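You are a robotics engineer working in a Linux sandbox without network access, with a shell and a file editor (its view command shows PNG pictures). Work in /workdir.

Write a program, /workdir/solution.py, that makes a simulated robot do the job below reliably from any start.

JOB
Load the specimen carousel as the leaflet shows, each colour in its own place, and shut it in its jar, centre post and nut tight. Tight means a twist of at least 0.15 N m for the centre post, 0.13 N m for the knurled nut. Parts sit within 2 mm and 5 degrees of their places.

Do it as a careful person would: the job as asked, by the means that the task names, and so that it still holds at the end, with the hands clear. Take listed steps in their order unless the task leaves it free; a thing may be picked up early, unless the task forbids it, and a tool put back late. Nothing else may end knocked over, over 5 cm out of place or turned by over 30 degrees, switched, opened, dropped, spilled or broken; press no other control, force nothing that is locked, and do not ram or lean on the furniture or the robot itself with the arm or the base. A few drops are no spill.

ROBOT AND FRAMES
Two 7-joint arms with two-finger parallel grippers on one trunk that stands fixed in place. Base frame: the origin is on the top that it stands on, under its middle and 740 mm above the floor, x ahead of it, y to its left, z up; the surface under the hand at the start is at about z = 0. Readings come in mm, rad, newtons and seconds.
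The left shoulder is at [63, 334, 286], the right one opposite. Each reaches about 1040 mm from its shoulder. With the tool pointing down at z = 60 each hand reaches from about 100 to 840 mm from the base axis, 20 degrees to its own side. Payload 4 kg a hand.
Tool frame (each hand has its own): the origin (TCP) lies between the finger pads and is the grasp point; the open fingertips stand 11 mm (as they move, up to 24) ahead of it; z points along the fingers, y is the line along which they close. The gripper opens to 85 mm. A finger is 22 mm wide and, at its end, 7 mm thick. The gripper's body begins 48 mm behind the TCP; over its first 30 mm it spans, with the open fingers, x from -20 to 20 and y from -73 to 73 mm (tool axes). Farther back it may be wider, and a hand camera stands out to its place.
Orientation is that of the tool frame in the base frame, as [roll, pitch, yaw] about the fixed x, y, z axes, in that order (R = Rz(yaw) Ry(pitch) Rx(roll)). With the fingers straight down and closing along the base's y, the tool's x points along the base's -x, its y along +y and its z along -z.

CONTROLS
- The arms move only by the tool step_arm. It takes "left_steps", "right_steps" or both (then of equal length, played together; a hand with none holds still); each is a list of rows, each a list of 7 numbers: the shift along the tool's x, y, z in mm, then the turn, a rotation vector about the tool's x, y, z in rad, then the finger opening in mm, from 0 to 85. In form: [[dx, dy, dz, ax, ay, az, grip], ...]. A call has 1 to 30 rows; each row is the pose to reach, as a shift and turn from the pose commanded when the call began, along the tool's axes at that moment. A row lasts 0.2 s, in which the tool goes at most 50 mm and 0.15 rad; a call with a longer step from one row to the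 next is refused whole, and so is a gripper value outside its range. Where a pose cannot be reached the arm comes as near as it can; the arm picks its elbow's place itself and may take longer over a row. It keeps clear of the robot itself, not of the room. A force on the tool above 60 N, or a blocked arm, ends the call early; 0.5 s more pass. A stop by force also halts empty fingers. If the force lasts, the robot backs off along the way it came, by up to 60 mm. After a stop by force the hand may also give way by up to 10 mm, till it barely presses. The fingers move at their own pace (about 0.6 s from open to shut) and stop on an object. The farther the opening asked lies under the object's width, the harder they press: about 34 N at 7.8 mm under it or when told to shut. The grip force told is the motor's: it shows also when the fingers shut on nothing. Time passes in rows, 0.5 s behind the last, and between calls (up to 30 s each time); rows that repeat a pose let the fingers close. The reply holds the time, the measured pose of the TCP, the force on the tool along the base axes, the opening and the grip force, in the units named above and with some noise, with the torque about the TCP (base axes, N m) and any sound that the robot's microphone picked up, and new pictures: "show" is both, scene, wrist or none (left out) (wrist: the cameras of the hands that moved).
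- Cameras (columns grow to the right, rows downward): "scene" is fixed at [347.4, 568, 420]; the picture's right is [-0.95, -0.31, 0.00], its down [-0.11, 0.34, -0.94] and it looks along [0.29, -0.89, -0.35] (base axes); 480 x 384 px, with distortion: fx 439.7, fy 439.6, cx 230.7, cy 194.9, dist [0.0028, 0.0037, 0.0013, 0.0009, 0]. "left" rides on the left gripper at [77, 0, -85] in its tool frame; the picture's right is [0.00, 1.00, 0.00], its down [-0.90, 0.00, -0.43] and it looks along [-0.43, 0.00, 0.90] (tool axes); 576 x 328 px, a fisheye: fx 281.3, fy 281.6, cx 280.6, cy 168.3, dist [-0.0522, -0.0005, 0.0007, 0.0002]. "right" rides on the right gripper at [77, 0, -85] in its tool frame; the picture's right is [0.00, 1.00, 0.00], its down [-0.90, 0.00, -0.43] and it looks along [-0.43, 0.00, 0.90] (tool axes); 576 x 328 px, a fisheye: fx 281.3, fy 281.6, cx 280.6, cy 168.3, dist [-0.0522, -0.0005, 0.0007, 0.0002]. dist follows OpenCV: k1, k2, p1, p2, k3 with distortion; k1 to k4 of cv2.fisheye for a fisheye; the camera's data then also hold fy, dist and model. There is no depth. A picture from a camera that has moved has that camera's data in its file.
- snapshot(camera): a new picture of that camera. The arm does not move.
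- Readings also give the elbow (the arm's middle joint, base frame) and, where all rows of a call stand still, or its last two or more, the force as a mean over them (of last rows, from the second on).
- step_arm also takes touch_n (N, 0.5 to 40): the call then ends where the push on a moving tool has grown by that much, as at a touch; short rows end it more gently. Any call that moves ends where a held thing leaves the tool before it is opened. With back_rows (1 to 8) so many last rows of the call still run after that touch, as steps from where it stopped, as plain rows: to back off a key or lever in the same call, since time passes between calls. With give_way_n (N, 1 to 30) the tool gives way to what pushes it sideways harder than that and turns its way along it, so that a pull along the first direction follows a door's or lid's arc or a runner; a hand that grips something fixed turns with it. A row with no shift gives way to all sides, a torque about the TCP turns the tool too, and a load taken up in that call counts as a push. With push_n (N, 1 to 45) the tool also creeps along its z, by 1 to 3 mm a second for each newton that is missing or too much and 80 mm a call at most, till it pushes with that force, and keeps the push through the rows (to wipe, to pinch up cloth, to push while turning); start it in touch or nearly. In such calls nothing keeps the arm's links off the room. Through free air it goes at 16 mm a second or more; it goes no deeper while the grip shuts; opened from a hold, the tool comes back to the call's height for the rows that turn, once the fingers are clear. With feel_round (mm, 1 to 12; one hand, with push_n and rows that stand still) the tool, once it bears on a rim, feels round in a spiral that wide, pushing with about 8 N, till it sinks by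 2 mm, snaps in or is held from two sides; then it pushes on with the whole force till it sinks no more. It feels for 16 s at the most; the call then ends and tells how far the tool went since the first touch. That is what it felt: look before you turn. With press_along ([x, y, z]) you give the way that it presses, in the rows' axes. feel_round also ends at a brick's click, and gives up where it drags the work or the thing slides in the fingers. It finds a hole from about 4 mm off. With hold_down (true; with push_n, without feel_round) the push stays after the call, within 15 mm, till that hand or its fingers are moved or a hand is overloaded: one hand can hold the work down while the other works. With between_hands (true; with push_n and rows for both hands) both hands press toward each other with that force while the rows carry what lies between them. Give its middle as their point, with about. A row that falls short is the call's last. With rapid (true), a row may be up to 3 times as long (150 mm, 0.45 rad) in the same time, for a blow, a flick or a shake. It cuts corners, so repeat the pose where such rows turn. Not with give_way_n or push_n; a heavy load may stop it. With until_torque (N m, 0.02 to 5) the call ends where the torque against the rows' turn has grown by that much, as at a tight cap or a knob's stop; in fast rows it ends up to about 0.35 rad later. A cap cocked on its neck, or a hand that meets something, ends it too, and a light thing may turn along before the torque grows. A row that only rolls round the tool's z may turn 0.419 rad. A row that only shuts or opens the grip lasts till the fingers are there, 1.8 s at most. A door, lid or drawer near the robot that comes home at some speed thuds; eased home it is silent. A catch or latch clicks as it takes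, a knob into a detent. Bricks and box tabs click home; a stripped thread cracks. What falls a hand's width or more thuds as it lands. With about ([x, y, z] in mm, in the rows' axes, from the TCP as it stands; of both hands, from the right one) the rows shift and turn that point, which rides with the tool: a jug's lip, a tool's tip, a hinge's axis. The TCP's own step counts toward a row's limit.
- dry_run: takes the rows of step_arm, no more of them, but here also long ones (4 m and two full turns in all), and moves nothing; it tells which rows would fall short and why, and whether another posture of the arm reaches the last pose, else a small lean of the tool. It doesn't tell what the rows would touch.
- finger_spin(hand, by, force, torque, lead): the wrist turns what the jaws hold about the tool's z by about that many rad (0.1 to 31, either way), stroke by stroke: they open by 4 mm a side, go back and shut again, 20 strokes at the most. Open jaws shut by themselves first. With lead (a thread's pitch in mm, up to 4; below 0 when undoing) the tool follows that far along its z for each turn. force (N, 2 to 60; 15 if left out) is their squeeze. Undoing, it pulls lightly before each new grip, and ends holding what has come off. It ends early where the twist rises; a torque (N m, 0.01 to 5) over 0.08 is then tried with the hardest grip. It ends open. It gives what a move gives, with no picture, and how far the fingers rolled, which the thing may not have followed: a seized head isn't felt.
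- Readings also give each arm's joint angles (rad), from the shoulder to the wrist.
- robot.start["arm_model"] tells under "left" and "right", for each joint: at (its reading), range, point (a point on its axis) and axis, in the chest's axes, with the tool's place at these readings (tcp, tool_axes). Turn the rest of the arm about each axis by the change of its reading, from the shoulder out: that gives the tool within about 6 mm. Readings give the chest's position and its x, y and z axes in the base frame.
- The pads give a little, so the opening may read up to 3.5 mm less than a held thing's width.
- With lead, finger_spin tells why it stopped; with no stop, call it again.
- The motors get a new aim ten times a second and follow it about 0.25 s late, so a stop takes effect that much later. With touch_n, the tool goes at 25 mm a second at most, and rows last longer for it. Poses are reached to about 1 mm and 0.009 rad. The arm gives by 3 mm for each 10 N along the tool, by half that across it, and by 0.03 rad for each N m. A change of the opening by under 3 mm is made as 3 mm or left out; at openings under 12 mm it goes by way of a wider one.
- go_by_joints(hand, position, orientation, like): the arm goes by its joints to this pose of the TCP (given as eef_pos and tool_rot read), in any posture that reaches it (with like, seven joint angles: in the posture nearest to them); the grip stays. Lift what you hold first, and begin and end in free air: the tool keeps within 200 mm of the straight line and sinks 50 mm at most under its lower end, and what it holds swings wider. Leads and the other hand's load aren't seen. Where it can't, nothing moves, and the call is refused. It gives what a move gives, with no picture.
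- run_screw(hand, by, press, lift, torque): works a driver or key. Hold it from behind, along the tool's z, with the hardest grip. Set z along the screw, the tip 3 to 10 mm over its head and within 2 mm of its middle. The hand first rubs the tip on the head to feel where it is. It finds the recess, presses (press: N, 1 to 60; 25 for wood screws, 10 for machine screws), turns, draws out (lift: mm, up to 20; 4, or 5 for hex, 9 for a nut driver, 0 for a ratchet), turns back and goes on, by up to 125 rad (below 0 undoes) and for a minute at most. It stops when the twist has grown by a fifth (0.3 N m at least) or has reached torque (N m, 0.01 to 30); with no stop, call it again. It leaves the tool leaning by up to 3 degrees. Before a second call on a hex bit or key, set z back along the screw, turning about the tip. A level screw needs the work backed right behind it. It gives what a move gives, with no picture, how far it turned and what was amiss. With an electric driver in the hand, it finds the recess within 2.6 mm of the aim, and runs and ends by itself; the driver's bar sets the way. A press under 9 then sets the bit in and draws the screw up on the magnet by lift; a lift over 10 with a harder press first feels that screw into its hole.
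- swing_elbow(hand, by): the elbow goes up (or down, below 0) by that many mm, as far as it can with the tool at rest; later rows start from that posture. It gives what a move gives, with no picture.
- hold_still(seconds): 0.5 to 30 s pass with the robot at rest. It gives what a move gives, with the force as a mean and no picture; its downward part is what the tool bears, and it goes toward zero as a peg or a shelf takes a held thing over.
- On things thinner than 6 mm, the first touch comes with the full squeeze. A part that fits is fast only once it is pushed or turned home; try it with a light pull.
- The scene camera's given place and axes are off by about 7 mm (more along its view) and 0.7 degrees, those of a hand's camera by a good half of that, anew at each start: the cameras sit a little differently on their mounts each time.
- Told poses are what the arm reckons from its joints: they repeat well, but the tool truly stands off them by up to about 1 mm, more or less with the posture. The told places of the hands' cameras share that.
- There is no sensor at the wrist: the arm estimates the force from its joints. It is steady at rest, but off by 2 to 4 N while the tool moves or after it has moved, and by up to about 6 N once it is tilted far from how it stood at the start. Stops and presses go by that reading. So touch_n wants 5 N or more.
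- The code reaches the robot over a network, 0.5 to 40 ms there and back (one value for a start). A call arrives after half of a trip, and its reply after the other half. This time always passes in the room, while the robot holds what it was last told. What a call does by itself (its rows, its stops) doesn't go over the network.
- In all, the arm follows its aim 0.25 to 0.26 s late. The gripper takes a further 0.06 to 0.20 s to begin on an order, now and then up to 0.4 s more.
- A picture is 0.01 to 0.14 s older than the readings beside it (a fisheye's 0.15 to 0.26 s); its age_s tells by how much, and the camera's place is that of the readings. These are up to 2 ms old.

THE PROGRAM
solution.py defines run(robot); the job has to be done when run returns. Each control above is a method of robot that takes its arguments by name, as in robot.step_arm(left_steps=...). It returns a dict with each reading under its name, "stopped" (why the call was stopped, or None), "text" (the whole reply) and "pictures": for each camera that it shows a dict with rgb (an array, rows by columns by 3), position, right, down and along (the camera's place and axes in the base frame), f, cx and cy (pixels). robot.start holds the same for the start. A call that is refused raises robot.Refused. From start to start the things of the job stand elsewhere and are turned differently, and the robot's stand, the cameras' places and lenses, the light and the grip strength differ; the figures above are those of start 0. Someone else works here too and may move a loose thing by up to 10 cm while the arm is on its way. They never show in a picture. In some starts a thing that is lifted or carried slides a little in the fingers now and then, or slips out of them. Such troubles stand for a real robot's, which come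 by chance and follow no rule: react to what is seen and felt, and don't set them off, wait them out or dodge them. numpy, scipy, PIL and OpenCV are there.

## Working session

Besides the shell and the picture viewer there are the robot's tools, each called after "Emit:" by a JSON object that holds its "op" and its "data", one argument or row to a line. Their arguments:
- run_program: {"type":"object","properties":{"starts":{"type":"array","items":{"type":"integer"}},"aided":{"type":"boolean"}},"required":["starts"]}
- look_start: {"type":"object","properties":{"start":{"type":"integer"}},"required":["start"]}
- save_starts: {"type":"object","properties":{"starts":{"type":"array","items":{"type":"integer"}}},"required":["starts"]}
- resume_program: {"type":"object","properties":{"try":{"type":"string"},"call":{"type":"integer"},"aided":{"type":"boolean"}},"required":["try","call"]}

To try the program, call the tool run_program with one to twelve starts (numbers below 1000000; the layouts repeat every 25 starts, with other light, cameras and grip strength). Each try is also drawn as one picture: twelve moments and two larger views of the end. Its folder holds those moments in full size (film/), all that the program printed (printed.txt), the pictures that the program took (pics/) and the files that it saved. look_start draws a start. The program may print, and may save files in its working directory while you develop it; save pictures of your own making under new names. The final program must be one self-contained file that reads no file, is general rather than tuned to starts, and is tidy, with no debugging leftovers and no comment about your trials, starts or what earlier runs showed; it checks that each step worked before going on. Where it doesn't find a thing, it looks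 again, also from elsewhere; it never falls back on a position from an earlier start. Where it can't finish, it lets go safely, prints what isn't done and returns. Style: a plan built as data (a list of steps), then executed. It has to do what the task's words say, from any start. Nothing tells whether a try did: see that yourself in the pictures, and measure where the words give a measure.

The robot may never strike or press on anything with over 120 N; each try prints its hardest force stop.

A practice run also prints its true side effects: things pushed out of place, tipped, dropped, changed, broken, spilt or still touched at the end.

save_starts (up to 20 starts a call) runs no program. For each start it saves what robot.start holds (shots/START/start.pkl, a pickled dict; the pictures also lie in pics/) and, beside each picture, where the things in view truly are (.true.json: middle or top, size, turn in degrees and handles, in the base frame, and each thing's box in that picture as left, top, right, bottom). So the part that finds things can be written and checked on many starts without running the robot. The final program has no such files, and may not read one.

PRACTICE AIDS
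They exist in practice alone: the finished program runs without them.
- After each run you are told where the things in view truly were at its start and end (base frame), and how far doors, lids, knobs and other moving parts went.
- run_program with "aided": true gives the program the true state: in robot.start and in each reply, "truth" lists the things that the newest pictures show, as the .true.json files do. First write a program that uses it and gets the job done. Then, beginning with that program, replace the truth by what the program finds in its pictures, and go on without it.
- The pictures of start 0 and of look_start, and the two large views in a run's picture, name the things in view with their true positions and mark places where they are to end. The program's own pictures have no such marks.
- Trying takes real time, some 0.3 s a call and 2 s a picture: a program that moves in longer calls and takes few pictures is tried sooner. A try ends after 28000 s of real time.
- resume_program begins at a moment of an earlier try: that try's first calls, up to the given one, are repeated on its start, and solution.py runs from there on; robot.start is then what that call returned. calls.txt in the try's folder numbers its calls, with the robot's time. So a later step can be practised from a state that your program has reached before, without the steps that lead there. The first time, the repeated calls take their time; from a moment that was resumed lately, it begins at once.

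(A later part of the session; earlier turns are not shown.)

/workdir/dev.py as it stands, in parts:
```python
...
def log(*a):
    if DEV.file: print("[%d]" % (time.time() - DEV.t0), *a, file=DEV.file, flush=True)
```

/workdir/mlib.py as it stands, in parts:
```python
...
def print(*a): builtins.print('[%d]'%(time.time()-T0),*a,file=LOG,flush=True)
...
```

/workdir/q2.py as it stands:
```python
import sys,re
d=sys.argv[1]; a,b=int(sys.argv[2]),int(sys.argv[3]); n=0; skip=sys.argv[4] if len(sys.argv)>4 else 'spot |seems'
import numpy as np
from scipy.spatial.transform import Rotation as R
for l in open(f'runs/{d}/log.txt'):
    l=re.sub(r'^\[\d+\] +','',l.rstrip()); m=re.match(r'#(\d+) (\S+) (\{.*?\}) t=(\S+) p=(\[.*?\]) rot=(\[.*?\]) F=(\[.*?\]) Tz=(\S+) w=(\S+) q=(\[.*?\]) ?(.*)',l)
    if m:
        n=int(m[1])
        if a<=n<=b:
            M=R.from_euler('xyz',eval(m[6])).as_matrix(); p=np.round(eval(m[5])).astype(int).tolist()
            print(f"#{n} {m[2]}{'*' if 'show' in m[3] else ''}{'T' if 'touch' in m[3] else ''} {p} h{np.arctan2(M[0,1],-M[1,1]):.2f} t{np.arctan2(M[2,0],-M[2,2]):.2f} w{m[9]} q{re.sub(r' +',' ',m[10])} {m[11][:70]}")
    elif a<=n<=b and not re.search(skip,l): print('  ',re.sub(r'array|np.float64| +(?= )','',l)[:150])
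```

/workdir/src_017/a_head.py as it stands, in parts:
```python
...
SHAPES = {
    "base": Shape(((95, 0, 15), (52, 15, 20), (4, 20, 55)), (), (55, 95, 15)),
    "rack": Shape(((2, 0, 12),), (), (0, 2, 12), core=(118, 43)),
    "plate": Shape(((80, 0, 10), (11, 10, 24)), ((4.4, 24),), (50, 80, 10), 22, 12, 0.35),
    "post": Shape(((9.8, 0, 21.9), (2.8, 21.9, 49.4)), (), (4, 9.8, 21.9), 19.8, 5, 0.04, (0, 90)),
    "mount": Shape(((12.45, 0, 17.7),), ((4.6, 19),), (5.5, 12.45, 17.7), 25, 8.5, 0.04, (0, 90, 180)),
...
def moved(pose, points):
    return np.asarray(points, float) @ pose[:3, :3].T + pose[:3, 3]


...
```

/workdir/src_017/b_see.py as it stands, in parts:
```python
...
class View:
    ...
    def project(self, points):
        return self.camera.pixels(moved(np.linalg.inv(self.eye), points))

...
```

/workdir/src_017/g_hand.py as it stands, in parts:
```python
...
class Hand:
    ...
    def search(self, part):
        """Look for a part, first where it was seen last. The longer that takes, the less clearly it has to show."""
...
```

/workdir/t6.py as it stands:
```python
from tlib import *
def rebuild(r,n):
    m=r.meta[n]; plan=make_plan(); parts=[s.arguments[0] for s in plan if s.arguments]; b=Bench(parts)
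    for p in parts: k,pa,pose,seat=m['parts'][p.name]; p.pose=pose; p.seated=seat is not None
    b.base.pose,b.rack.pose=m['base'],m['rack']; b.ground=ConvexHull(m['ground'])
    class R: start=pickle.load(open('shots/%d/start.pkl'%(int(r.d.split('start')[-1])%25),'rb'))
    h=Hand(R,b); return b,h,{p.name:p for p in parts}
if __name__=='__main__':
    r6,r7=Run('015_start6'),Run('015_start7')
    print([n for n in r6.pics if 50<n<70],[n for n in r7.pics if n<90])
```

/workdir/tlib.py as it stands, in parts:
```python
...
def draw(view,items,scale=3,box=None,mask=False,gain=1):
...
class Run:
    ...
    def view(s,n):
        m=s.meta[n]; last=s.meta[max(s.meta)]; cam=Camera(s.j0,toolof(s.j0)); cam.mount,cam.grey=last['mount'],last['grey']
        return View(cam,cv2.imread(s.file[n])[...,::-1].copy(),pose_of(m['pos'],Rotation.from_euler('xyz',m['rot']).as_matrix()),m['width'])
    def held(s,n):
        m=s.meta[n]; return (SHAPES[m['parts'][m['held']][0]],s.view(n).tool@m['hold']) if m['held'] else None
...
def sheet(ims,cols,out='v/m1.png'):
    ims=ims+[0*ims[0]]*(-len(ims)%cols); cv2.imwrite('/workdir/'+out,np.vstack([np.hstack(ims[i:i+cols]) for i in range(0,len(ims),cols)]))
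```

```bash
cd /workdir && cat > t20.py <<'E'
import re,sys
for run,pat in [('016_start503',r'lower .* mount \[[^]]* 2\.21\]'),('018_start20',r'lower .* mount \[[^]]* 2\.18\]'),('018_start22',r'lower .*collar \[[^]]* 2\.63\]'),('016_start506',r'lower .*stub \[[^]]* 2\.33\]'),('018_start18',r'lower .*stub \[[^]]* 9\.78\]')]:
    L=open('runs/%s/log.txt'%run).read().split('\n'); i=next(i for i,l in enumerate(L) if re.search(pat,l)); print('--',run)
    for l in L[i-6:i+9]:
        if re.search(r'hold |lower|pressed|felt|left|touch_n|push_n',l): print('  ',re.sub(r'q=\[[^]]*\]|rot=\[[^]]*\]|stopped.*|Tz=\S+','',l)[:170])
E
python3 t20.py; python3 q2.py 018_start12 200 350 | grep -v -E "seems|^#[0-9]+ step\[[0-9]+\]\* .* t0.4" | cut -c1-150 | head -150
```

```text
-- 016_start503
   [2015] hold green mount [-0.14  0.   32.4 ] shift [1.61 0.1  0.  ] 0.72 free [-0.37  0.15  2.66] [-0.   -0.55 -0.  ] 0.95
   [2029]   #81 step[10] {'touch_n': 9} t=367.8 p=[531.6, -359.7, 62.3]  F=[-0.7, -1.2, 0.7]  w=24.4/33  
   [2029] lower green mount [-0.64  0.38  2.21] comp [0.07 0.21]
   [2039] left green mount [1.1 0.9 0. ] share 0.58
   [2057]   #85 step[9] {'touch_n': 8} t=376.1 p=[917.0, -432.6, 27.5]  F=[-0.5, -0.1, -0.4]  w=42.3/0  
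-- 018_start20
   [740] hold black mount [-0.17  0.   32.2 ] shift [ 0.86  0.02 -0.  ] 0.40 free [-0.78 -0.05  1.8 ] [-0.   -1.17 -0.  ] 0.62
   [759]   #49 step[10] {'touch_n': 9} t=161.7 p=[532.9, -259.1, 60.5]  F=[-1.4, -1.6, -0.9]  w=24.8/30  
   [759] lower black mount [-0.28  0.23  2.18] comp [-0.29 -0.37]
   [775] left black mount [ 0.54 -0.38  0.  ] share 0.49
   [800]   #53 step[9] {'touch_n': 8} t=169.3 p=[751.4, -349.6, 32.1]  F=[0.2, -3.4, 0.7]  w=37.4/0  
-- 018_start22
   [2792] hold black mount's collar [-0.25 -0.   25.7 ] shift [1.81 0.06 0.  ] 0.86 free [0.2  0.16 2.6 ] [-0.    0.31  0.  ] 0.85
   [2818]   #160 step[12] {'touch_n': 9} t=574.5 p=[548.7, -327.6, 62.1]  F=[2.3, -2.4, 0.7]  w=30.0/38  
   [2818] lower black mount's collar [ 0.27 -1.15  2.63] comp [-0.19 -0.32]
   [2842]   #161 step[8] {'push_n': 10} t=576.6 p=[549.0, -327.3, 61.9]  F=[0.7, -2.6, 9.5]  w=30.0/39  
   [2850] pressed [ 0.67 -0.75  2.43]
   [2868] left black mount's collar [-0.16  0.66  0.  ] share 0.85
-- 016_start506
   [2150] hold orange stub [ 0.26  0.   26.3 ] shift [ 1.35 -0.43  0.  ] 0.72 free [ 0.86 -0.03  0.93] [-0.    4.91  0.  ] 0.75
   [2170]   #125 step[12] {'touch_n': 9} t=422.4 p=[461.2, -299.1, 58.1]  F=[0.0, -0.4, 1.1]  w=17.7/45  
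   [2170] lower orange stub [1.06 0.29 2.33] comp [0.09 0.24]
   [2181] left orange stub [-1.05 -0.42  0.  ] share 0.76
   [2199]   #129 step[10] {'touch_n': 8} t=430.4 p=[496.0, -16.2, 37.6]  F=[0.0, 0.1, 0.1]  w=29.9/0  
-- 018_start18
   [3954] hold purple stub [-4.09 -0.   25.61] shift [1.67 0.56 0.  ] 0.58 free [-0.45 -0.26  2.96] [ 0.  -1.4  0. ] 0.69
   [3969]   #274 step[12] {'touch_n': 9} t=908.3 p=[578.3, -281.6, 65.8]  F=[-1.1, -1.0, -1.3]  w=17.6/28  
   [3969] lower purple stub [-0.19  0.69  9.78] comp [-0.05  0.2 ]
   [3993]   #275 step[8] {'push_n': 10} t=910.5 p=[579.5, -281.6, 65.9]  F=[-3.5, 0.2, 10.5]  w=17.6/28  
   [4000] pressed [1.21 0.69 9.88]
   [4046]   #277 step[8] {'push_n': 10, 'feel_round': 4} t=914.8 p=[578.2, -281.6, 58.4]  F=[0.2, 0.7, -1.0]  w=17.6/28  the right tool went since the first touch: [-1.6, -0
   [4046] felt [-0.29  0.69  2.38]
   [4060] left purple stub [-1.02 -0.17  0.  ] share 0.70
   close 0.23 [ 544. -324. 68.] -0.01
#204 step[5]* [494, -346, 115] h0.00 t0.37 w14.8/0 q[ 0.4 0.44 0.59 2.22 -1.02 0.32 1.05] 
   close 0.38 [ 552. -295. -0.] -0.01
#208 step[7]* [389, -425, 80] h-0.01 t0.26 w14.4/0 q[-0.15 0.39 0.28 2.42 -1.14 0.22 1.49] 
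#209 step[6]* [406, -336, 88] h0.00 t0.23 w14.8/0 q[ 0.39 0.39 0.54 2.38 -0.88 0.29 0.92] 
   close 0.28 [ 414. -396. -0.] -0.00
#212 step[6]* [485, -327, 106] h0.00 t0.33 w14.8/0 q[ 0.45 0.45 0.59 2.22 -0.94 0.32 0.92] 
   close 0.34 [ 521. -288. -0.] -0.01
   close 0.02 [ 500. -427. 68.] 0.01
   grasp knurled nut [ 559.71 -280.67 27.27 1.09 -0.52] width 32.0 opening 44.0
#220 step[16]* [571, -261, 66] h1.09 t-0.53 w44.9/0 q[ 0.65 1.09 0.69 1.17 -0.19 1.36 0.99] 
   measure knurled nut shift [-3.74 -5.39 0. ] share 0.43 paint 1.00
   grasp knurled nut [ 555.33 -289.76 29.12 1.03 -0.52] width 32.0 opening 44.0
#221 step[4]* [568, -270, 68] h1.03 t-0.52 w44.9/0 q[ 0.63 1.09 0.71 1.18 -0.22 1.38 0.98] 
   measure knurled nut shift [-4.69 -5.83 0. ] share 0.40 paint 1.00
   TROUBLE the knurled nut doesn't stay where it is seen
   === STEP screw the knurled nut tight
#222 step[2] [567, -270, 98] h1.03 t-0.52 w44.9/0 q[ 0.64 1.04 0.71 1.16 -0.19 1.42 0.98] 
   close 0.45 [ 436. -442. 15.] -0.01
#229 step[6]* [485, -332, 106] h-0.00 t0.33 w14.8/0 q[ 0.47 0.46 0.64 2.23 -1. 0.35 0.98] 
   close 0.29 [ 524. -292. -0.] -0.01
#235 step[12]* [544, -360, 107] h-0.00 t0.39 w14.8/0 q[ 0.35 0.54 0.59 2.09 -1.07 0.38 1.09] 
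   close 0.62 [ 551. -294. 0.] 0.00
   grasp knurled nut [ 553.45 -286.9 32.82 1.29 -0.1 ] width 32.0 opening 44.0
#237 step[14]* [554, -283, 78] h1.29 t-0.11 w44.9/0 q[ 0.5 0.78 0.58 1.61 -0.38 0.91 1.48] 
   measure knurled nut shift [-0.18 -1.49 0. ] share 0.41 paint 1.00
   close 0.42 [ 435. -439. 68.] -0.01
#244 step[6]* [484, -328, 106] h-0.00 t0.33 w14.8/0 q[ 0.51 0.46 0.66 2.23 -1.01 0.35 0.99] 
   close 0.34 [ 537. -309. 68.] -0.01
   close 0.23 [ 573. -367. 68.] 0.00
#252 step[12]* [546, -366, 107] h0.00 t0.39 w14.8/0 q[ 0.36 0.55 0.65 2.09 -1.14 0.42 1.18] 
   close 0.58 [ 551. -295. 0.] 0.00
   grasp knurled nut [ 553.47 -287.35 32.84 1.29 -0.1 ] width 32.0 opening 44.0
#254 step[14]* [555, -283, 78] h1.29 t-0.10 w44.9/0 q[ 0.51 0.79 0.6 1.61 -0.4 0.92 1.5 ] 
   measure knurled nut shift [ 1.25 -0.17 0. ] share 0.41 paint 1.00
#255 step[10]T [554, -288, 33] h1.29 t-0.10 w44.5/0 q[ 0.47 0.86 0.55 1.64 -0.43 0.81 1.52] 
#256 step[1] [554, -288, 33] h1.29 t-0.10 w33.5/31 q[ 0.47 0.85 0.55 1.64 -0.43 0.81 1.52] 
   aside knurled nut [ 576.72 -249.7 32.95 -0.88 -0.1 ] rest 1.57
#257 step[24]* [576, -250, 55] h-0.88 t-0.10 w33.5/31 q[ 0.62 1.01 0.98 1.52 -0.94 1.21 -0.3 ] 
#258 step[10]T [577, -249, 31] h-0.87 t-0.10 w31.6/26 q[ 0.61 1.05 0.97 1.52 -0.98 1.18 -0.27] stopped in row 10 (right hand): the force on the tool c
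   lower knurled nut [ 0.48 0.5 -1.65] comp [ 0.31 -0.07]
#259 step[1] [577, -249, 31] h-0.87 t-0.10 w42.5/0 q[ 0.61 1.05 0.97 1.52 -0.98 1.18 -0.27] 
#260 step[4]* [578, -250, 76] h-0.87 t-0.10 w42.5/0 q[ 0.62 0.98 1. 1.5 -0.91 1.25 -0.32] 
#263 step[7]* [526, -271, 94] h-0.00 t0.39 w14.4/0 q[ 0.54 0.53 0.51 2.15 -1. 0.23 0.81] 
   close 0.89 [ 561. -229. 0.] 1.00
   grasp knurled nut [ 560.9 -228.6 26.53 0.2 0. ] width 32.0 opening 44.0
#265 step[7]* [561, -229, 72] h0.21 t-0.00 w44.5/0 q[ 0.59 0.82 0.67 1.61 -0.6 0.93 0.5 ] 
   measure knurled nut shift [-0.79 0.25 0. ] share 0.81 paint 1.00
#266 step[10]T [561, -228, 27] h0.21 t0.00 w44.5/0 q[ 0.57 0.89 0.64 1.64 -0.67 0.85 0.55] 
#267 step[1] [560, -228, 27] h0.21 t0.00 w31.6/31 q[ 0.58 0.89 0.64 1.64 -0.67 0.84 0.55] 
   DROP knurled nut row 2 of 17 [ 555.76 -243.17 83.36]
#268 step[17]* [551, -257, 93] h0.14 t0.00 w38.6/0 q[ 0.57 0.76 0.71 1.65 -0.58 0.95 0.49] 
   TROUBLE the knurled nut slipped out of the fingers
   === STEP screw the knurled nut tight
#269 step[2] [551, -258, 124] h0.14 t0.00 w0.0/25 q[ 0.59 0.71 0.73 1.62 -0.54 1.01 0.46] 
   close 0.42 [ 430. -435. 68.] 0.01
   close 0.74 [ 618. -293. 0.] -1.00
   grasp knurled nut [ 623.5 -288.2 27.38 0.77 -0.52] width 32.0 opening 44.0
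#276 step[12]* [640, -273, 67] h0.76 t-0.52 w44.1/0 q[ 0.36 1.31 0.59 0.52 -0.24 1.8 0.7 ] 
   measure knurled nut shift [-2.21 -2.84 0. ] share 0.65 paint 1.00
#277 step[10]T [622, -290, 27] h0.77 t-0.52 w44.1/0 q[ 0.39 1.29 0.61 0.74 -0.26 1.62 0.75] 
#278 step[1] [622, -291, 27] h0.77 t-0.52 w32.0/32 q[ 0.39 1.29 0.61 0.74 -0.26 1.62 0.75] 
   aside knurled nut [ 620.82 -286.87 23.79 -1. 1.05] rest 1.57
#279 step[16] [621, -287, 70] h-0.69 t0.74 w32.0/32 q[ 1.06 1.07 1.06 1.92 -1. 0.24 -0.25] 
#280 swin[0] [621, -288, 70] h-0.69 t0.73 w32.0/32 q[ 0.81 0.87 0.61 1.91 1.02 0.24 -2.12] right hand out of reach, approached as far as the arm can: 
#281 step[6]* [621, -288, 46] h-1.00 t1.05 w32.0/32 q[ 0.97 1.17 0.65 1.68 0.81 0.65 -2.36] 
#282 step[10]T [622, -286, 22] h-1.00 t1.05 w32.0/32 q[ 0.97 1.23 0.65 1.66 0.79 0.63 -2.39] 
   lower knurled nut [ 0.68 0.47 -2.29] comp [0.09 0.62]
#283 step[1] [621, -286, 21] h-1.00 t1.05 w41.0/0 q[ 0.97 1.23 0.65 1.66 0.79 0.63 -2.39] 
#284 step[4]* [621, -286, 62] h-1.00 t1.05 w41.0/0 q[ 0.98 1.14 0.66 1.68 0.8 0.66 -2.33] 
   close 0.74 [ 632. -300. -0.] -0.02
   grasp knurled nut [ 623.6 -286.6 27.12 2.13 -0.52] width 32.0 opening 44.0
#289 step[21]* [612, -268, 66] h2.14 t-0.53 w44.1/0 q[-0.11 1.04 -0.92 1.61 1.41 1.32 0.82] 
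   measure knurled nut shift [ 0.82 -1.48 0. ] share 0.91 paint 1.00
#290 step[10]T [624, -288, 27] h2.14 t-0.51 w44.1/0 q[-0.14 1.11 -0.87 1.6 1.47 1.25 0.82] 
#291 step[1] [625, -288, 28] h2.14 t-0.51 w31.6/32 q[-0.14 1.11 -0.87 1.59 1.46 1.25 0.84] 
   aside knurled nut [ 625.17 -264.63 22.5 -0.94 1.05] rest 0.00
#292 step[7] [625, -282, 47] h1.40 t-0.14 w31.6/32 q[-0.29 1.14 -0.99 1.31 1.05 1.3 0.6 ] 
#293 swin[0] [625, -282, 48] h1.40 t-0.14 w31.6/32 q[0.16 0.9 0.01 1.33 0.15 0.96 1.16] 
#294 step[19] [625, -267, 47] h-0.65 t0.79 w31.6/32 q[ 1.08 1.12 0.98 1.92 -0.92 0.11 -0.38] 
#295 swin[0] [625, -267, 48] h-0.65 t0.79 w31.6/32 q[ 0.9 0.97 0.66 1.92 1.28 0.21 -2.47] right hand out of reach, approached as far as the arm can: r
#296 step[5]* [625, -265, 44] h-0.94 t1.05 w31.6/32 q[ 0.99 1.17 0.62 1.67 0.86 0.65 -2.39] 
#297 step[10]T [625, -265, 24] h-0.94 t1.06 w31.6/32 q[ 0.99 1.22 0.63 1.66 0.85 0.64 -2.43] stopped in row 10 (right hand): the force on the tool cha
   lower knurled nut [ 0.23 -0.27 1.1 ] comp [0.13 0.27]
#298 step[1] [625, -264, 23] h-0.94 t1.05 w40.6/0 q[ 0.98 1.21 0.62 1.65 0.85 0.64 -2.41] 
#299 step[4]* [625, -264, 69] h-0.94 t1.05 w40.6/0 q[ 0.99 1.11 0.63 1.68 0.85 0.68 -2.34] 
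   grasp knurled nut [ 632.13 -274.13 26.53 0.1 0. ] width 32.0 opening 44.0
#300 step[14]* [632, -274, 71] h0.11 t0.00 w44.5/0 q[-0.27 1. -0.76 1.31 0.7 1.1 -0.46] 
   measure knurled nut shift [-1.34 0.89 0. ] share 0.78 paint 1.00
#301 step[9]T [631, -273, 26] h0.11 t0.00 w44.5/0 q[-0.26 1.05 -0.71 1.34 0.73 1.01 -0.49] 
#302 step[1] [631, -274, 26] h0.11 t0.00 w32.0/32 q[-0.26 1.05 -0.71 1.34 0.73 1.01 -0.49] 
   DROP knurled nut row 4 of 17 [ 598.3 -305.43 103.36]
#303 step[17]* [588, -316, 106] h0.02 t0.00 w39.8/0 q[-0.39 0.86 -0.77 1.48 0.65 1.07 -0.5 ] 
   TROUBLE the knurled nut slipped out of the fingers
   === STEP screw the knurled nut tight
#304 step[2] [588, -316, 136] h0.02 t0.00 w0.0/26 q[-0.4 0.82 -0.79 1.45 0.61 1.13 -0.48] 
#307 step[6]* [542, -319, 106] h0.00 t0.39 w14.8/0 q[-0.42 0.58 -0.62 2.07 1.12 0.38 -1.08] 
   close 0.71 [ 578. -276. 0.] -1.00
   grasp knurled nut [ 584.72 -275.43 27.38 0.11 -0.52] width 32.0 opening 44.0
#309 step[10]* [607, -274, 65] h0.11 t-0.53 w44.1/0 q[-0.01 1.31 -0.51 0.55 0.42 1.87 -0.15] 
   measure knurled nut shift [-1.63 -0.45 0. ] share 0.84 paint 1.00
#310 step[10]T [583, -276, 27] h0.11 t-0.53 w44.1/0 q[-0.05 1.28 -0.51 0.76 0.42 1.7 -0.2 ] 
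#311 step[1] [583, -276, 28] h0.11 t-0.53 w31.2/32 q[-0.05 1.28 -0.51 0.77 0.42 1.7 -0.2 ] 
   aside knurled nut [ 558.54 -227.91 22.53 -0.88 1.05] rest 1.57
#312 step[17]* [559, -228, 44] h-0.87 t1.05 w31.2/32 q[ 1.32 1.26 0.9 1.85 0.43 0.46 -2.14] 
#313 step[10]T [558, -228, 22] h-0.87 t1.05 w31.2/32 q[ 1.32 1.32 0.89 1.83 0.41 0.45 -2.16] stopped in row 10 (right hand): the force on the tool cha
   lower knurled nut [-0.24 0.21 -1.03] comp [-0.04 -0.09]
#314 step[1] [558, -228, 22] h-0.87 t1.05 w40.6/0 q[ 1.32 1.31 0.88 1.83 0.41 0.44 -2.16] 
#315 step[4]* [558, -228, 66] h-0.87 t1.04 w40.6/0 q[ 1.33 1.21 0.92 1.86 0.43 0.47 -2.1 ] 
#318 step[7]* [535, -284, 99] h0.00 t0.39 w15.6/0 q[ 0.01 0.5 -0.15 2.1 0.68 0.19 -0.78] 
   close 0.74 [ 571. -241. -0.] -0.01
   grasp knurled nut [ 557.62 -226.56 22.71 -0.85 1.05] width 32.0 opening 44.0
#320 step[9] [534, -197, 97] h-0.74 t0.97 w44.5/0 q[ 1.45 1.1 1. 1.98 0.36 0.37 -1.91] 
#321 swin[0] [533, -197, 97] h-0.74 t0.97 w44.5/0 q[ 1. 0.85 0.26 1.96 1.24 0.84 -2.67] right hand out of reach, approached as far as the arm can: row
#322 step[4]* [532, -197, 45] h-0.85 t1.05 w44.5/0 q[ 1.03 1.04 0.27 1.84 1.15 0.9 -2.75] 
   measure knurled nut shift [-0.25 0.36 0. ] share 0.91 paint 1.00
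#323 step[9]T [558, -227, 22] h-0.87 t1.04 w44.5/0 q[ 0.96 1.1 0.3 1.82 1.2 0.83 -2.77] 
#324 step[1] [558, -226, 22] h-0.87 t1.04 w31.2/32 q[ 0.96 1.1 0.3 1.82 1.2 0.83 -2.77] 
   aside knurled nut [ 577.95 -212.35 26.88 0.23 -0.52] rest 0.00
#325 step[17]* [578, -213, 49] h0.23 t-0.52 w31.2/32 q[ 0.04 1.3 -0.67 0.72 0.55 1.78 -0.25] 
#326 step[10]T [578, -212, 29] h0.23 t-0.52 w31.2/31 q[ 0.04 1.32 -0.66 0.73 0.55 1.75 -0.25] stopped in row 10 (right hand): the force on the tool ch
   lower knurled nut [0.05 0.05 2.12] comp [-0.26 0.26]
#327 step[1] [578, -212, 29] h0.23 t-0.52 w40.6/0 q[ 0.04 1.32 -0.66 0.73 0.55 1.75 -0.25] 
#328 step[4]* [578, -212, 74] h0.23 t-0.52 w40.6/0 q[ 0.04 1.26 -0.66 0.71 0.53 1.82 -0.24] 
   grasp knurled nut [ 571.83 -213.79 26.53 0.23 0. ] width 32.0 opening 44.0
#329 step[7]* [572, -214, 72] h0.23 t0.00 w44.5/0 q[-0.21 0.92 -0.78 1.52 0.72 1.01 -0.55] 
   measure knurled nut shift [-0.31 -0.14 0. ] share 0.78 paint 1.00
#330 step[10]T [572, -214, 26] h0.23 t0.00 w44.5/0 q[-0.18 0.98 -0.72 1.54 0.77 0.92 -0.58] 
#331 step[1] [572, -213, 26] h0.23 t0.00 w31.6/32 q[-0.18 0.98 -0.72 1.55 0.77 0.92 -0.58] 
#332 step[17]* [512, -394, 132] h-0.13 t-0.01 w31.6/31 q[-0.63 0.69 -0.78 1.71 0.57 0.99 -0.5 ] 
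   hold knurled nut [-0.3 -0. 25.7] shift [-0.07 0.17 -0. ] 0.84 free [ 0.33 0.2 -0.89] [ 0. -0.84 0. ] 0.94
   carousel [ 511.73 -393.88 -0.28] 50.4 shift [-0.05 -0.1 -0.11] share 0.67
   hole None
#333 step[10]T [512, -394, 120] h-0.13 t0.00 w31.6/31 q[-0.63 0.7 -0.77 1.73 0.58 0.95 -0.5 ] stopped in row 8 (right hand): the force on the tool cha
   lower knurled nut [-0.12 -0.34 5.38] comp [-0.02 -0.24]
#334 step[8] [512, -394, 120] h-0.13 t0.00 w31.6/31 q[-0.62 0.7 -0.76 1.73 0.58 0.94 -0.51] 
#335 step[1] [512, -394, 120] h-0.13 t0.00 w31.6/31 q[-0.62 0.7 -0.76 1.73 0.58 0.95 -0.5 ] 
   pressed [ 0.28 -0.34 5.38]
#336 step[8] [513, -393, 120] h-0.15 t0.00 w31.6/32 q[-0.6 0.69 -0.72 1.73 0.55 0.93 -0.49] the right tool went since the first touch: [0.3, 0.8, 0.0]
#337 step[1] [512, -395, 120] h-0.13 t0.00 w31.6/31 q[-0.61 0.69 -0.73 1.73 0.55 0.93 -0.48] 
   felt [-0.02 -1.14 5.48]
   TROUBLE the knurled nut didn't go onto its thread
   === STEP screw the knurled nut tight
#338 step[2] [512, -395, 150] h-0.13 t0.00 w31.6/31 q[-0.63 0.64 -0.75 1.7 0.51 1. -0.44] 
#339 step[7]* [512, -395, 132] h-0.13 t0.00 w31.6/31 q[-0.62 0.67 -0.74 1.72 0.53 0.96 -0.46] 
   hold knurled nut [-0.37 0.17 25.7 ] shift [ 0.02 -0. 0. ] 0.83 free [ 0.42 0.06 -0.9 ] [-0. -0.9 -0. ] 0.93
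   carousel [ 511.78 -393.89 -0.12] 50.3 shift [ 0.05 -0.01 0.16] share 0.67
   hole None
#340 step[10]T [512, -394, 120] h-0.13 t0.00 w31.6/32 q[-0.6 0.69 -0.72 1.73 0.55 0.93 -0.47] stopped in row 8 (right hand): the force on the tool cha
   lower knurled nut [-0.15 -0.13 5.22] comp [0.46 1. ]
```

```bash
cd /workdir && cat > t21.py <<'E'
from t6 import *
r=Run('018_start12'); ims=[]
for n in (307,309,317,318,322,329,332,300,265,237):
    if n not in r.pics: continue
    nxt=min(k for k in r.meta if k>n and (r.meta[k]['parts']['knurled nut'][2] is not None)); v=r.view(n)
    it=r.held(n) or (SHAPES['nut'],r.meta[nxt]['parts']['knurled nut'][2])
    c=v.project(moved(it[1],[[0,0,7]]))[0]
    im=draw(v,[],4,(c[0],c[1],40),gain=2.2); cv2.putText(im,'#%d %.2f'%(n,it[1][2,2]),(4,16),0,.6,(255,0,255),2); ims.append(im)
sheet(ims,5)
E
python3 t21.py
```

```text
(no output)
```

View /workdir/v/m1.png

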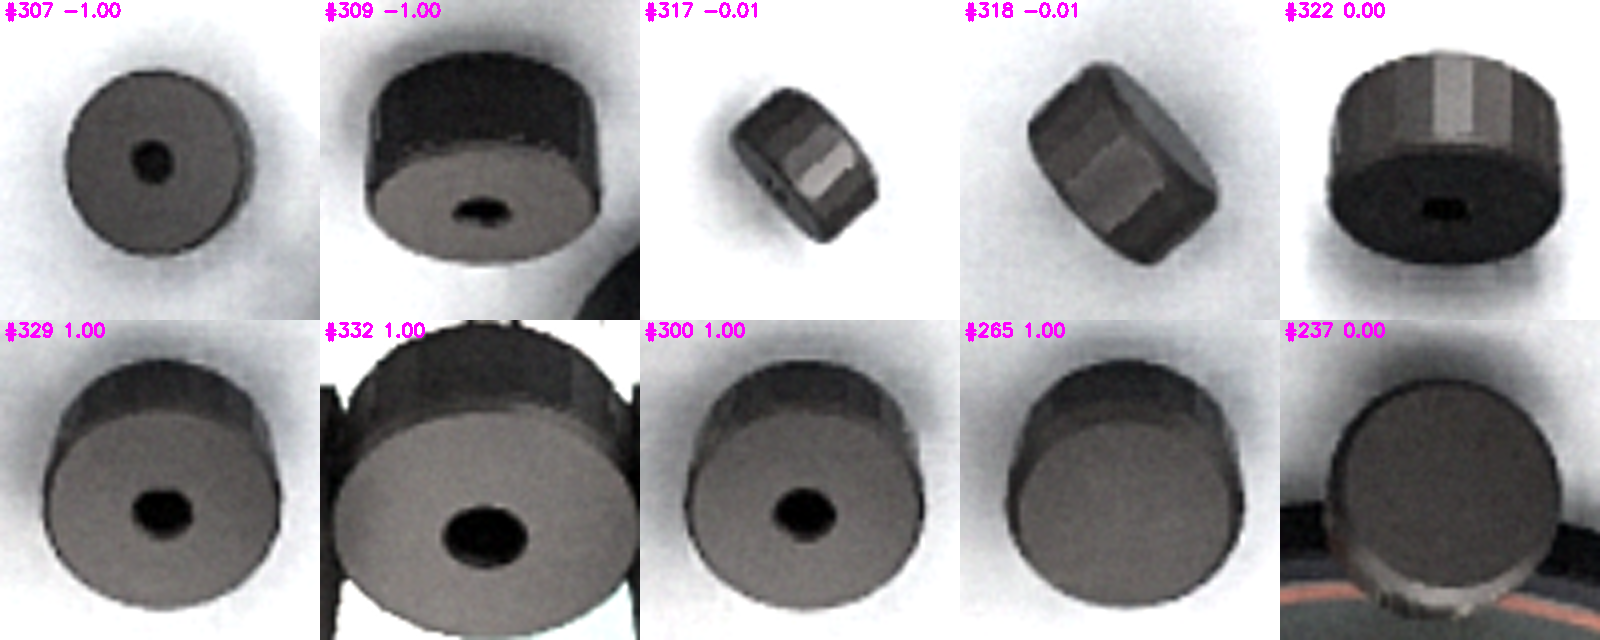

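```bash
cd /workdir && for s in 17 19 24; do echo "== $s"; grep -n -E "DROP|close 0.[5-9]|grasp|TROUBLE|measure|aside" runs/018_start$s/log.txt | tail -n 400 | awk '/DROP/{buf=""} {buf=buf"\n"$0} END{print buf}' | sed -E 's/^[0-9]+:\[[0-9]+\] //; s/ +/ /g' | cut -c1-100 | head -34; done; sed -n '/^def fit_resting/,/^def seal/p' src/b_see.py | head -40
```

```text
== 17

DROP teal stub row 13 of 21 [ 610.24 -371.88 91.91]
TROUBLE the teal stub slipped out of the fingers
grasp teal stub [ 620.08 -379.9 58.59 -0.08 -0.31] width 18.0 opening 30.0
measure teal stub shift [6.43 0.04 0. ] share 0.66 paint 1.00
grasp teal stub [ 626.51 -379.86 58.59 -0.08 -0.31] width 18.0 opening 30.0
measure teal stub shift [0.8 0.6 0. ] share 0.62 paint 1.00
TROUBLE the fingers didn't get hold of the teal stub
close 0.50 [ 612. -378. 30.] -1.00
grasp teal stub [ 620.3 -381.99 58.59 -0.43 -0.31] width 18.0 opening 30.0
measure teal stub shift [ 5.39 -1.99 0. ] share 0.59 paint 1.00
grasp teal stub [ 625.68 -384.01 58.59 -0.43 -0.31] width 18.0 opening 30.0
measure teal stub shift [ 0.64 -0.11 0. ] share 0.61 paint 1.00
TROUBLE the fingers didn't get hold of the teal stub
close 0.50 [ 611. -376. 30.] -1.00
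grasp teal stub [ 619.58 -373.72 58.59 0.27 -0.31] width 18.0 opening 30.0
measure teal stub shift [6.23 1.1 0. ] share 0.41 paint 1.00
TROUBLE there is no room to take the teal stub
grasp teal stub [ 619.72 -373.76 58.59 0.27 -0.31] width 18.0 opening 30.0
measure teal stub shift [6.68 0.97 0. ] share 0.66 paint 1.00
grasp teal stub [ 626.4 -372.76 58.59 0.28 -0.31] width 18.0 opening 30.0
measure teal stub shift [0.68 0.51 0. ] share 0.61 paint 1.00
TROUBLE the fingers didn't get hold of the teal stub
close 0.53 [ 612. -378. 30.] -1.00
grasp teal stub [ 618.2 -384.03 58.59 -0.78 -0.31] width 18.0 opening 30.0
measure teal stub shift [ 4.75 -4.54 0. ] share 0.57 paint 1.00
grasp teal stub [ 622.9 -388.62 58.59 -0.78 -0.31] width 18.0 opening 30.0
measure teal stub shift [0.62 0.07 0. ] share 0.61 paint 1.00
TROUBLE the fingers didn't get hold of the teal stub
grasp teal stub [ 619.09 -372.05 58.59 0.62 -0.31] width 18.0 opening 30.0
measure teal stub shift [5.68 3.65 0. ] share 0.58 paint 1.00
grasp teal stub [ 624.73 -368.35 58.59 0.63 -0.31] width 18.0 opening 30.0
measure teal stub shift [-0.12 0.19 0. ] share 0.60 paint 1.00
TROUBLE the fingers didn't get hold of the teal stub
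== 19

DROP white stub row 20 of 24 [ 519.69 -417.42 89.27]
TROUBLE the white stub slipped out of the fingers
close 0.64 [ 513. -467. 0.] -1.00
grasp white stub [ 508.67 -473.1 25.96 0.94 0. ] width 18.0 opening 30.0
measure white stub shift [0.41 0.93 0. ] share 0.53 paint 0.89
aside white stub [ 594.77 -527.11 25.82 -0.35 0. ] rest 3.14
close 0.50 [ 601. -532. 0.] 0.69
grasp white stub [ 596.17 -541.25 28.2 1.09 0.31] width 18.0 opening 30.0
measure white stub shift [-0.15 0.44 0. ] share 0.52 paint 1.00
aside white stub [ 592.65 -526.34 28.2 -0.35 0.31] rest 0.82
 #152 step[14] {'show': 'wrist'} t=520.5 p=[592.4, -527.3, 50.6] rot=[3.141, -0.311, -0.349] F=[-1.9
TROUBLE the white stub slipped out of the fingers
close 0.73 [ 581. -560. 12.] 1.00
grasp white stub [ 580.51 -560.5 37.96 0.81 0. ] width 18.0 opening 30.0
measure white stub shift [ 0.56 -2.46 0. ] share 0.59 paint 1.00
TROUBLE the fingers didn't get hold of the white stub
close 0.78 [ 576. -569. -0.] 0.68
grasp white stub [ 582.01 -558.53 30.51 -2.07 0.73] width 18.0 opening 30.0
measure white stub shift [0.86 0.39 0. ] share 0.54 paint 1.00
aside white stub [ 446.57 -338.89 26.54 -1.08 0.73] rest 0.82
close 0.50 [ 451. -348. 0.] -1.00
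grasp white stub [ 460.32 -348.22 28.16 -0.03 -0.31] width 18.0 opening 30.0
measure white stub shift [0.05 0.17 0. ] share 0.83 paint 1.00
aside white stub [ 443.05 -332.39 22.76 -1.08 1.05] rest 1.69
close 0.51 [ 453. -354. -0.] 0.67
grasp white stub [ 448.84 -347.42 26.77 -1.01 0. ] width 18.0 opening 30.0
measure white stub shift [-0.62 -1.37 0. ] share 0.43 paint 1.00
aside white stub [ 448.69 -343.04 26.82 -1.08 0. ] rest 0.82
close 0.51 [ 451. -345. -0.] -0.14
grasp white stub [ 452.71 -348.94 28.37 -1.26 0.1 ] width 18.0 opening 24.0
measure white stub shift [0.99 0.38 0. ] share 0.70 paint 0.02
grasp white stub [ 450.8 -333.81 26.78 -1.34 0.84] width 18.0 opening 30.0
measure white stub shift [-1.99 2.69 0. ] share 0.60 paint 0.17
== 24

DROP pink stub row 17 of 25 [ 589.48 -337. 84.45]
TROUBLE the pink stub slipped out of the fingers
grasp pink stub [ 596.75 -370.26 58.21 -0.07 -0.31] width 18.0 opening 30.0
measure pink stub shift [ 5.95 -1.23 0. ] share 0.67 paint 1.00
grasp pink stub [ 602.69 -371.5 58.21 -0.07 -0.31] width 18.0 opening 30.0
measure pink stub shift [ 0.41 -0.19 0. ] share 0.74 paint 1.00
TROUBLE the fingers didn't get hold of the pink stub
grasp pink stub [ 595.9 -373.22 58.21 -0.42 -0.31] width 18.0 opening 30.0
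measure pink stub shift [ 5.83 -3.35 0. ] share 0.64 paint 1.00
grasp pink stub [ 601.71 -376.61 58.21 -0.42 -0.31] width 18.0 opening 30.0
measure pink stub shift [ 1.48 -0.62 0. ] share 0.54 paint 1.00
TROUBLE the fingers didn't get hold of the pink stub
grasp pink stub [ 595.74 -367.34 58.21 0.28 -0.31] width 18.0 opening 30.0
measure pink stub shift [6.07 1.48 0. ] share 0.74 paint 1.00
grasp pink stub [ 601.8 -365.83 58.21 0.28 -0.31] width 18.0 opening 30.0
measure pink stub shift [ 0.66 -0.02 0. ] share 0.69 paint 1.00
TROUBLE the fingers didn't get hold of the pink stub
grasp pink stub [ 383.2 -363.16 28.16 0.59 -0.31] width 18.0 opening 30.0
measure pink stub shift [-5.96 4.64 0. ] share 0.34 paint 1.00
TROUBLE there is no room to take the pink stub
TROUBLE there is no room to take the pink stub
TROUBLE there is no room to take the pink stub
TROUBLE there is no room to take the pink stub
def fit_resting(views, shape, pose, span, swing=0.06):
    """Measure where a part rests: flat on a known level, propped up on one side, or fallen over and pointing some way."""
    tracer, pose = shape_tracer(views, shape), best_shift(views, shape, pose, grid(span, 0.5))[0]
    if slope_of(pose) < 0.01:
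        return settle(tracer, pose, (3, 3, 0, 0, 0, 0), (1.5, 1.25))
    if is_upright(pose):
        return settle(tracer, pose, (3, 3, 2, 0.02, 0.02, 0), (4, 2, 1.25))
    return settle(tracer, pose, (3, 3, 0, 0, 0.02, swing), (2, 1.5, 1.25), turn(heading_of(pose) * UP))


# ---------------------------------------------------------------- the base and the plate


def seal_traces(views, pose, reach, occluders=()):
```

```bash
cd /workdir; ls; wc -l src/*; cat build.sh
```

```text
__pycache__
all.py
build.sh
camlib.py
choose.py
choose_012.py
dev.py
dims.py
e1.py
e2.py
e3.py
e4.py
ends.py
ev.py
ex1.py
ex2.py
ex3.py
ex4.py
ex5.py
fitlib.py
geo1.py
geo2.pkl
geo2.py
geo3.py
ik.py
inc.py
kin.py
layouts.txt
leaf.py
lean.py
lf.py
mlib.py
mock.py
mont.py
pics
posture.py
q.py
q2.py
room.py
runs
shots
solution.py
src
src_011
src_013
src_015
src_016
src_017
start0
sub.py
t1.py
t10.py
t11.py
t12.py
t13.py
t14.py
t15.py
t16.py
t17.py
t18.py
t19.py
t2.py
t20.py
t21.py
t3.py
t4.py
t5.py
t6.py
t6b.py
t7.py
t7b.py
t8.py
t9.py
tlib.py
up.py
v
  233 src/a_head.py
  315 src/b_see.py
  129 src/c_find.py
  254 src/d_arm.py
  210 src/e_bench.py
   71 src/f_grasp.py
  328 src/g_hand.py
  206 src/h_job.py
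   69 src/i_plan.py
 1815 total
#!/bin/bash
# ./build.sh        -> development solution.py ; ./build.sh final -> tidy solution.py
cd /workdir
if [ "$1" = final ]; then cat src/[a-y]_*.py | grep -v '# dev$' > solution.py
else (cat src/[a-y]_*.py dev.py; echo "LAYOUTS = $(cat layouts.txt)"; cat ${1:-choose.py}) > solution.py; fi
python3 -m py_compile solution.py && python3 -m pyflakes solution.py 2>/dev/null; wc -l solution.py
```

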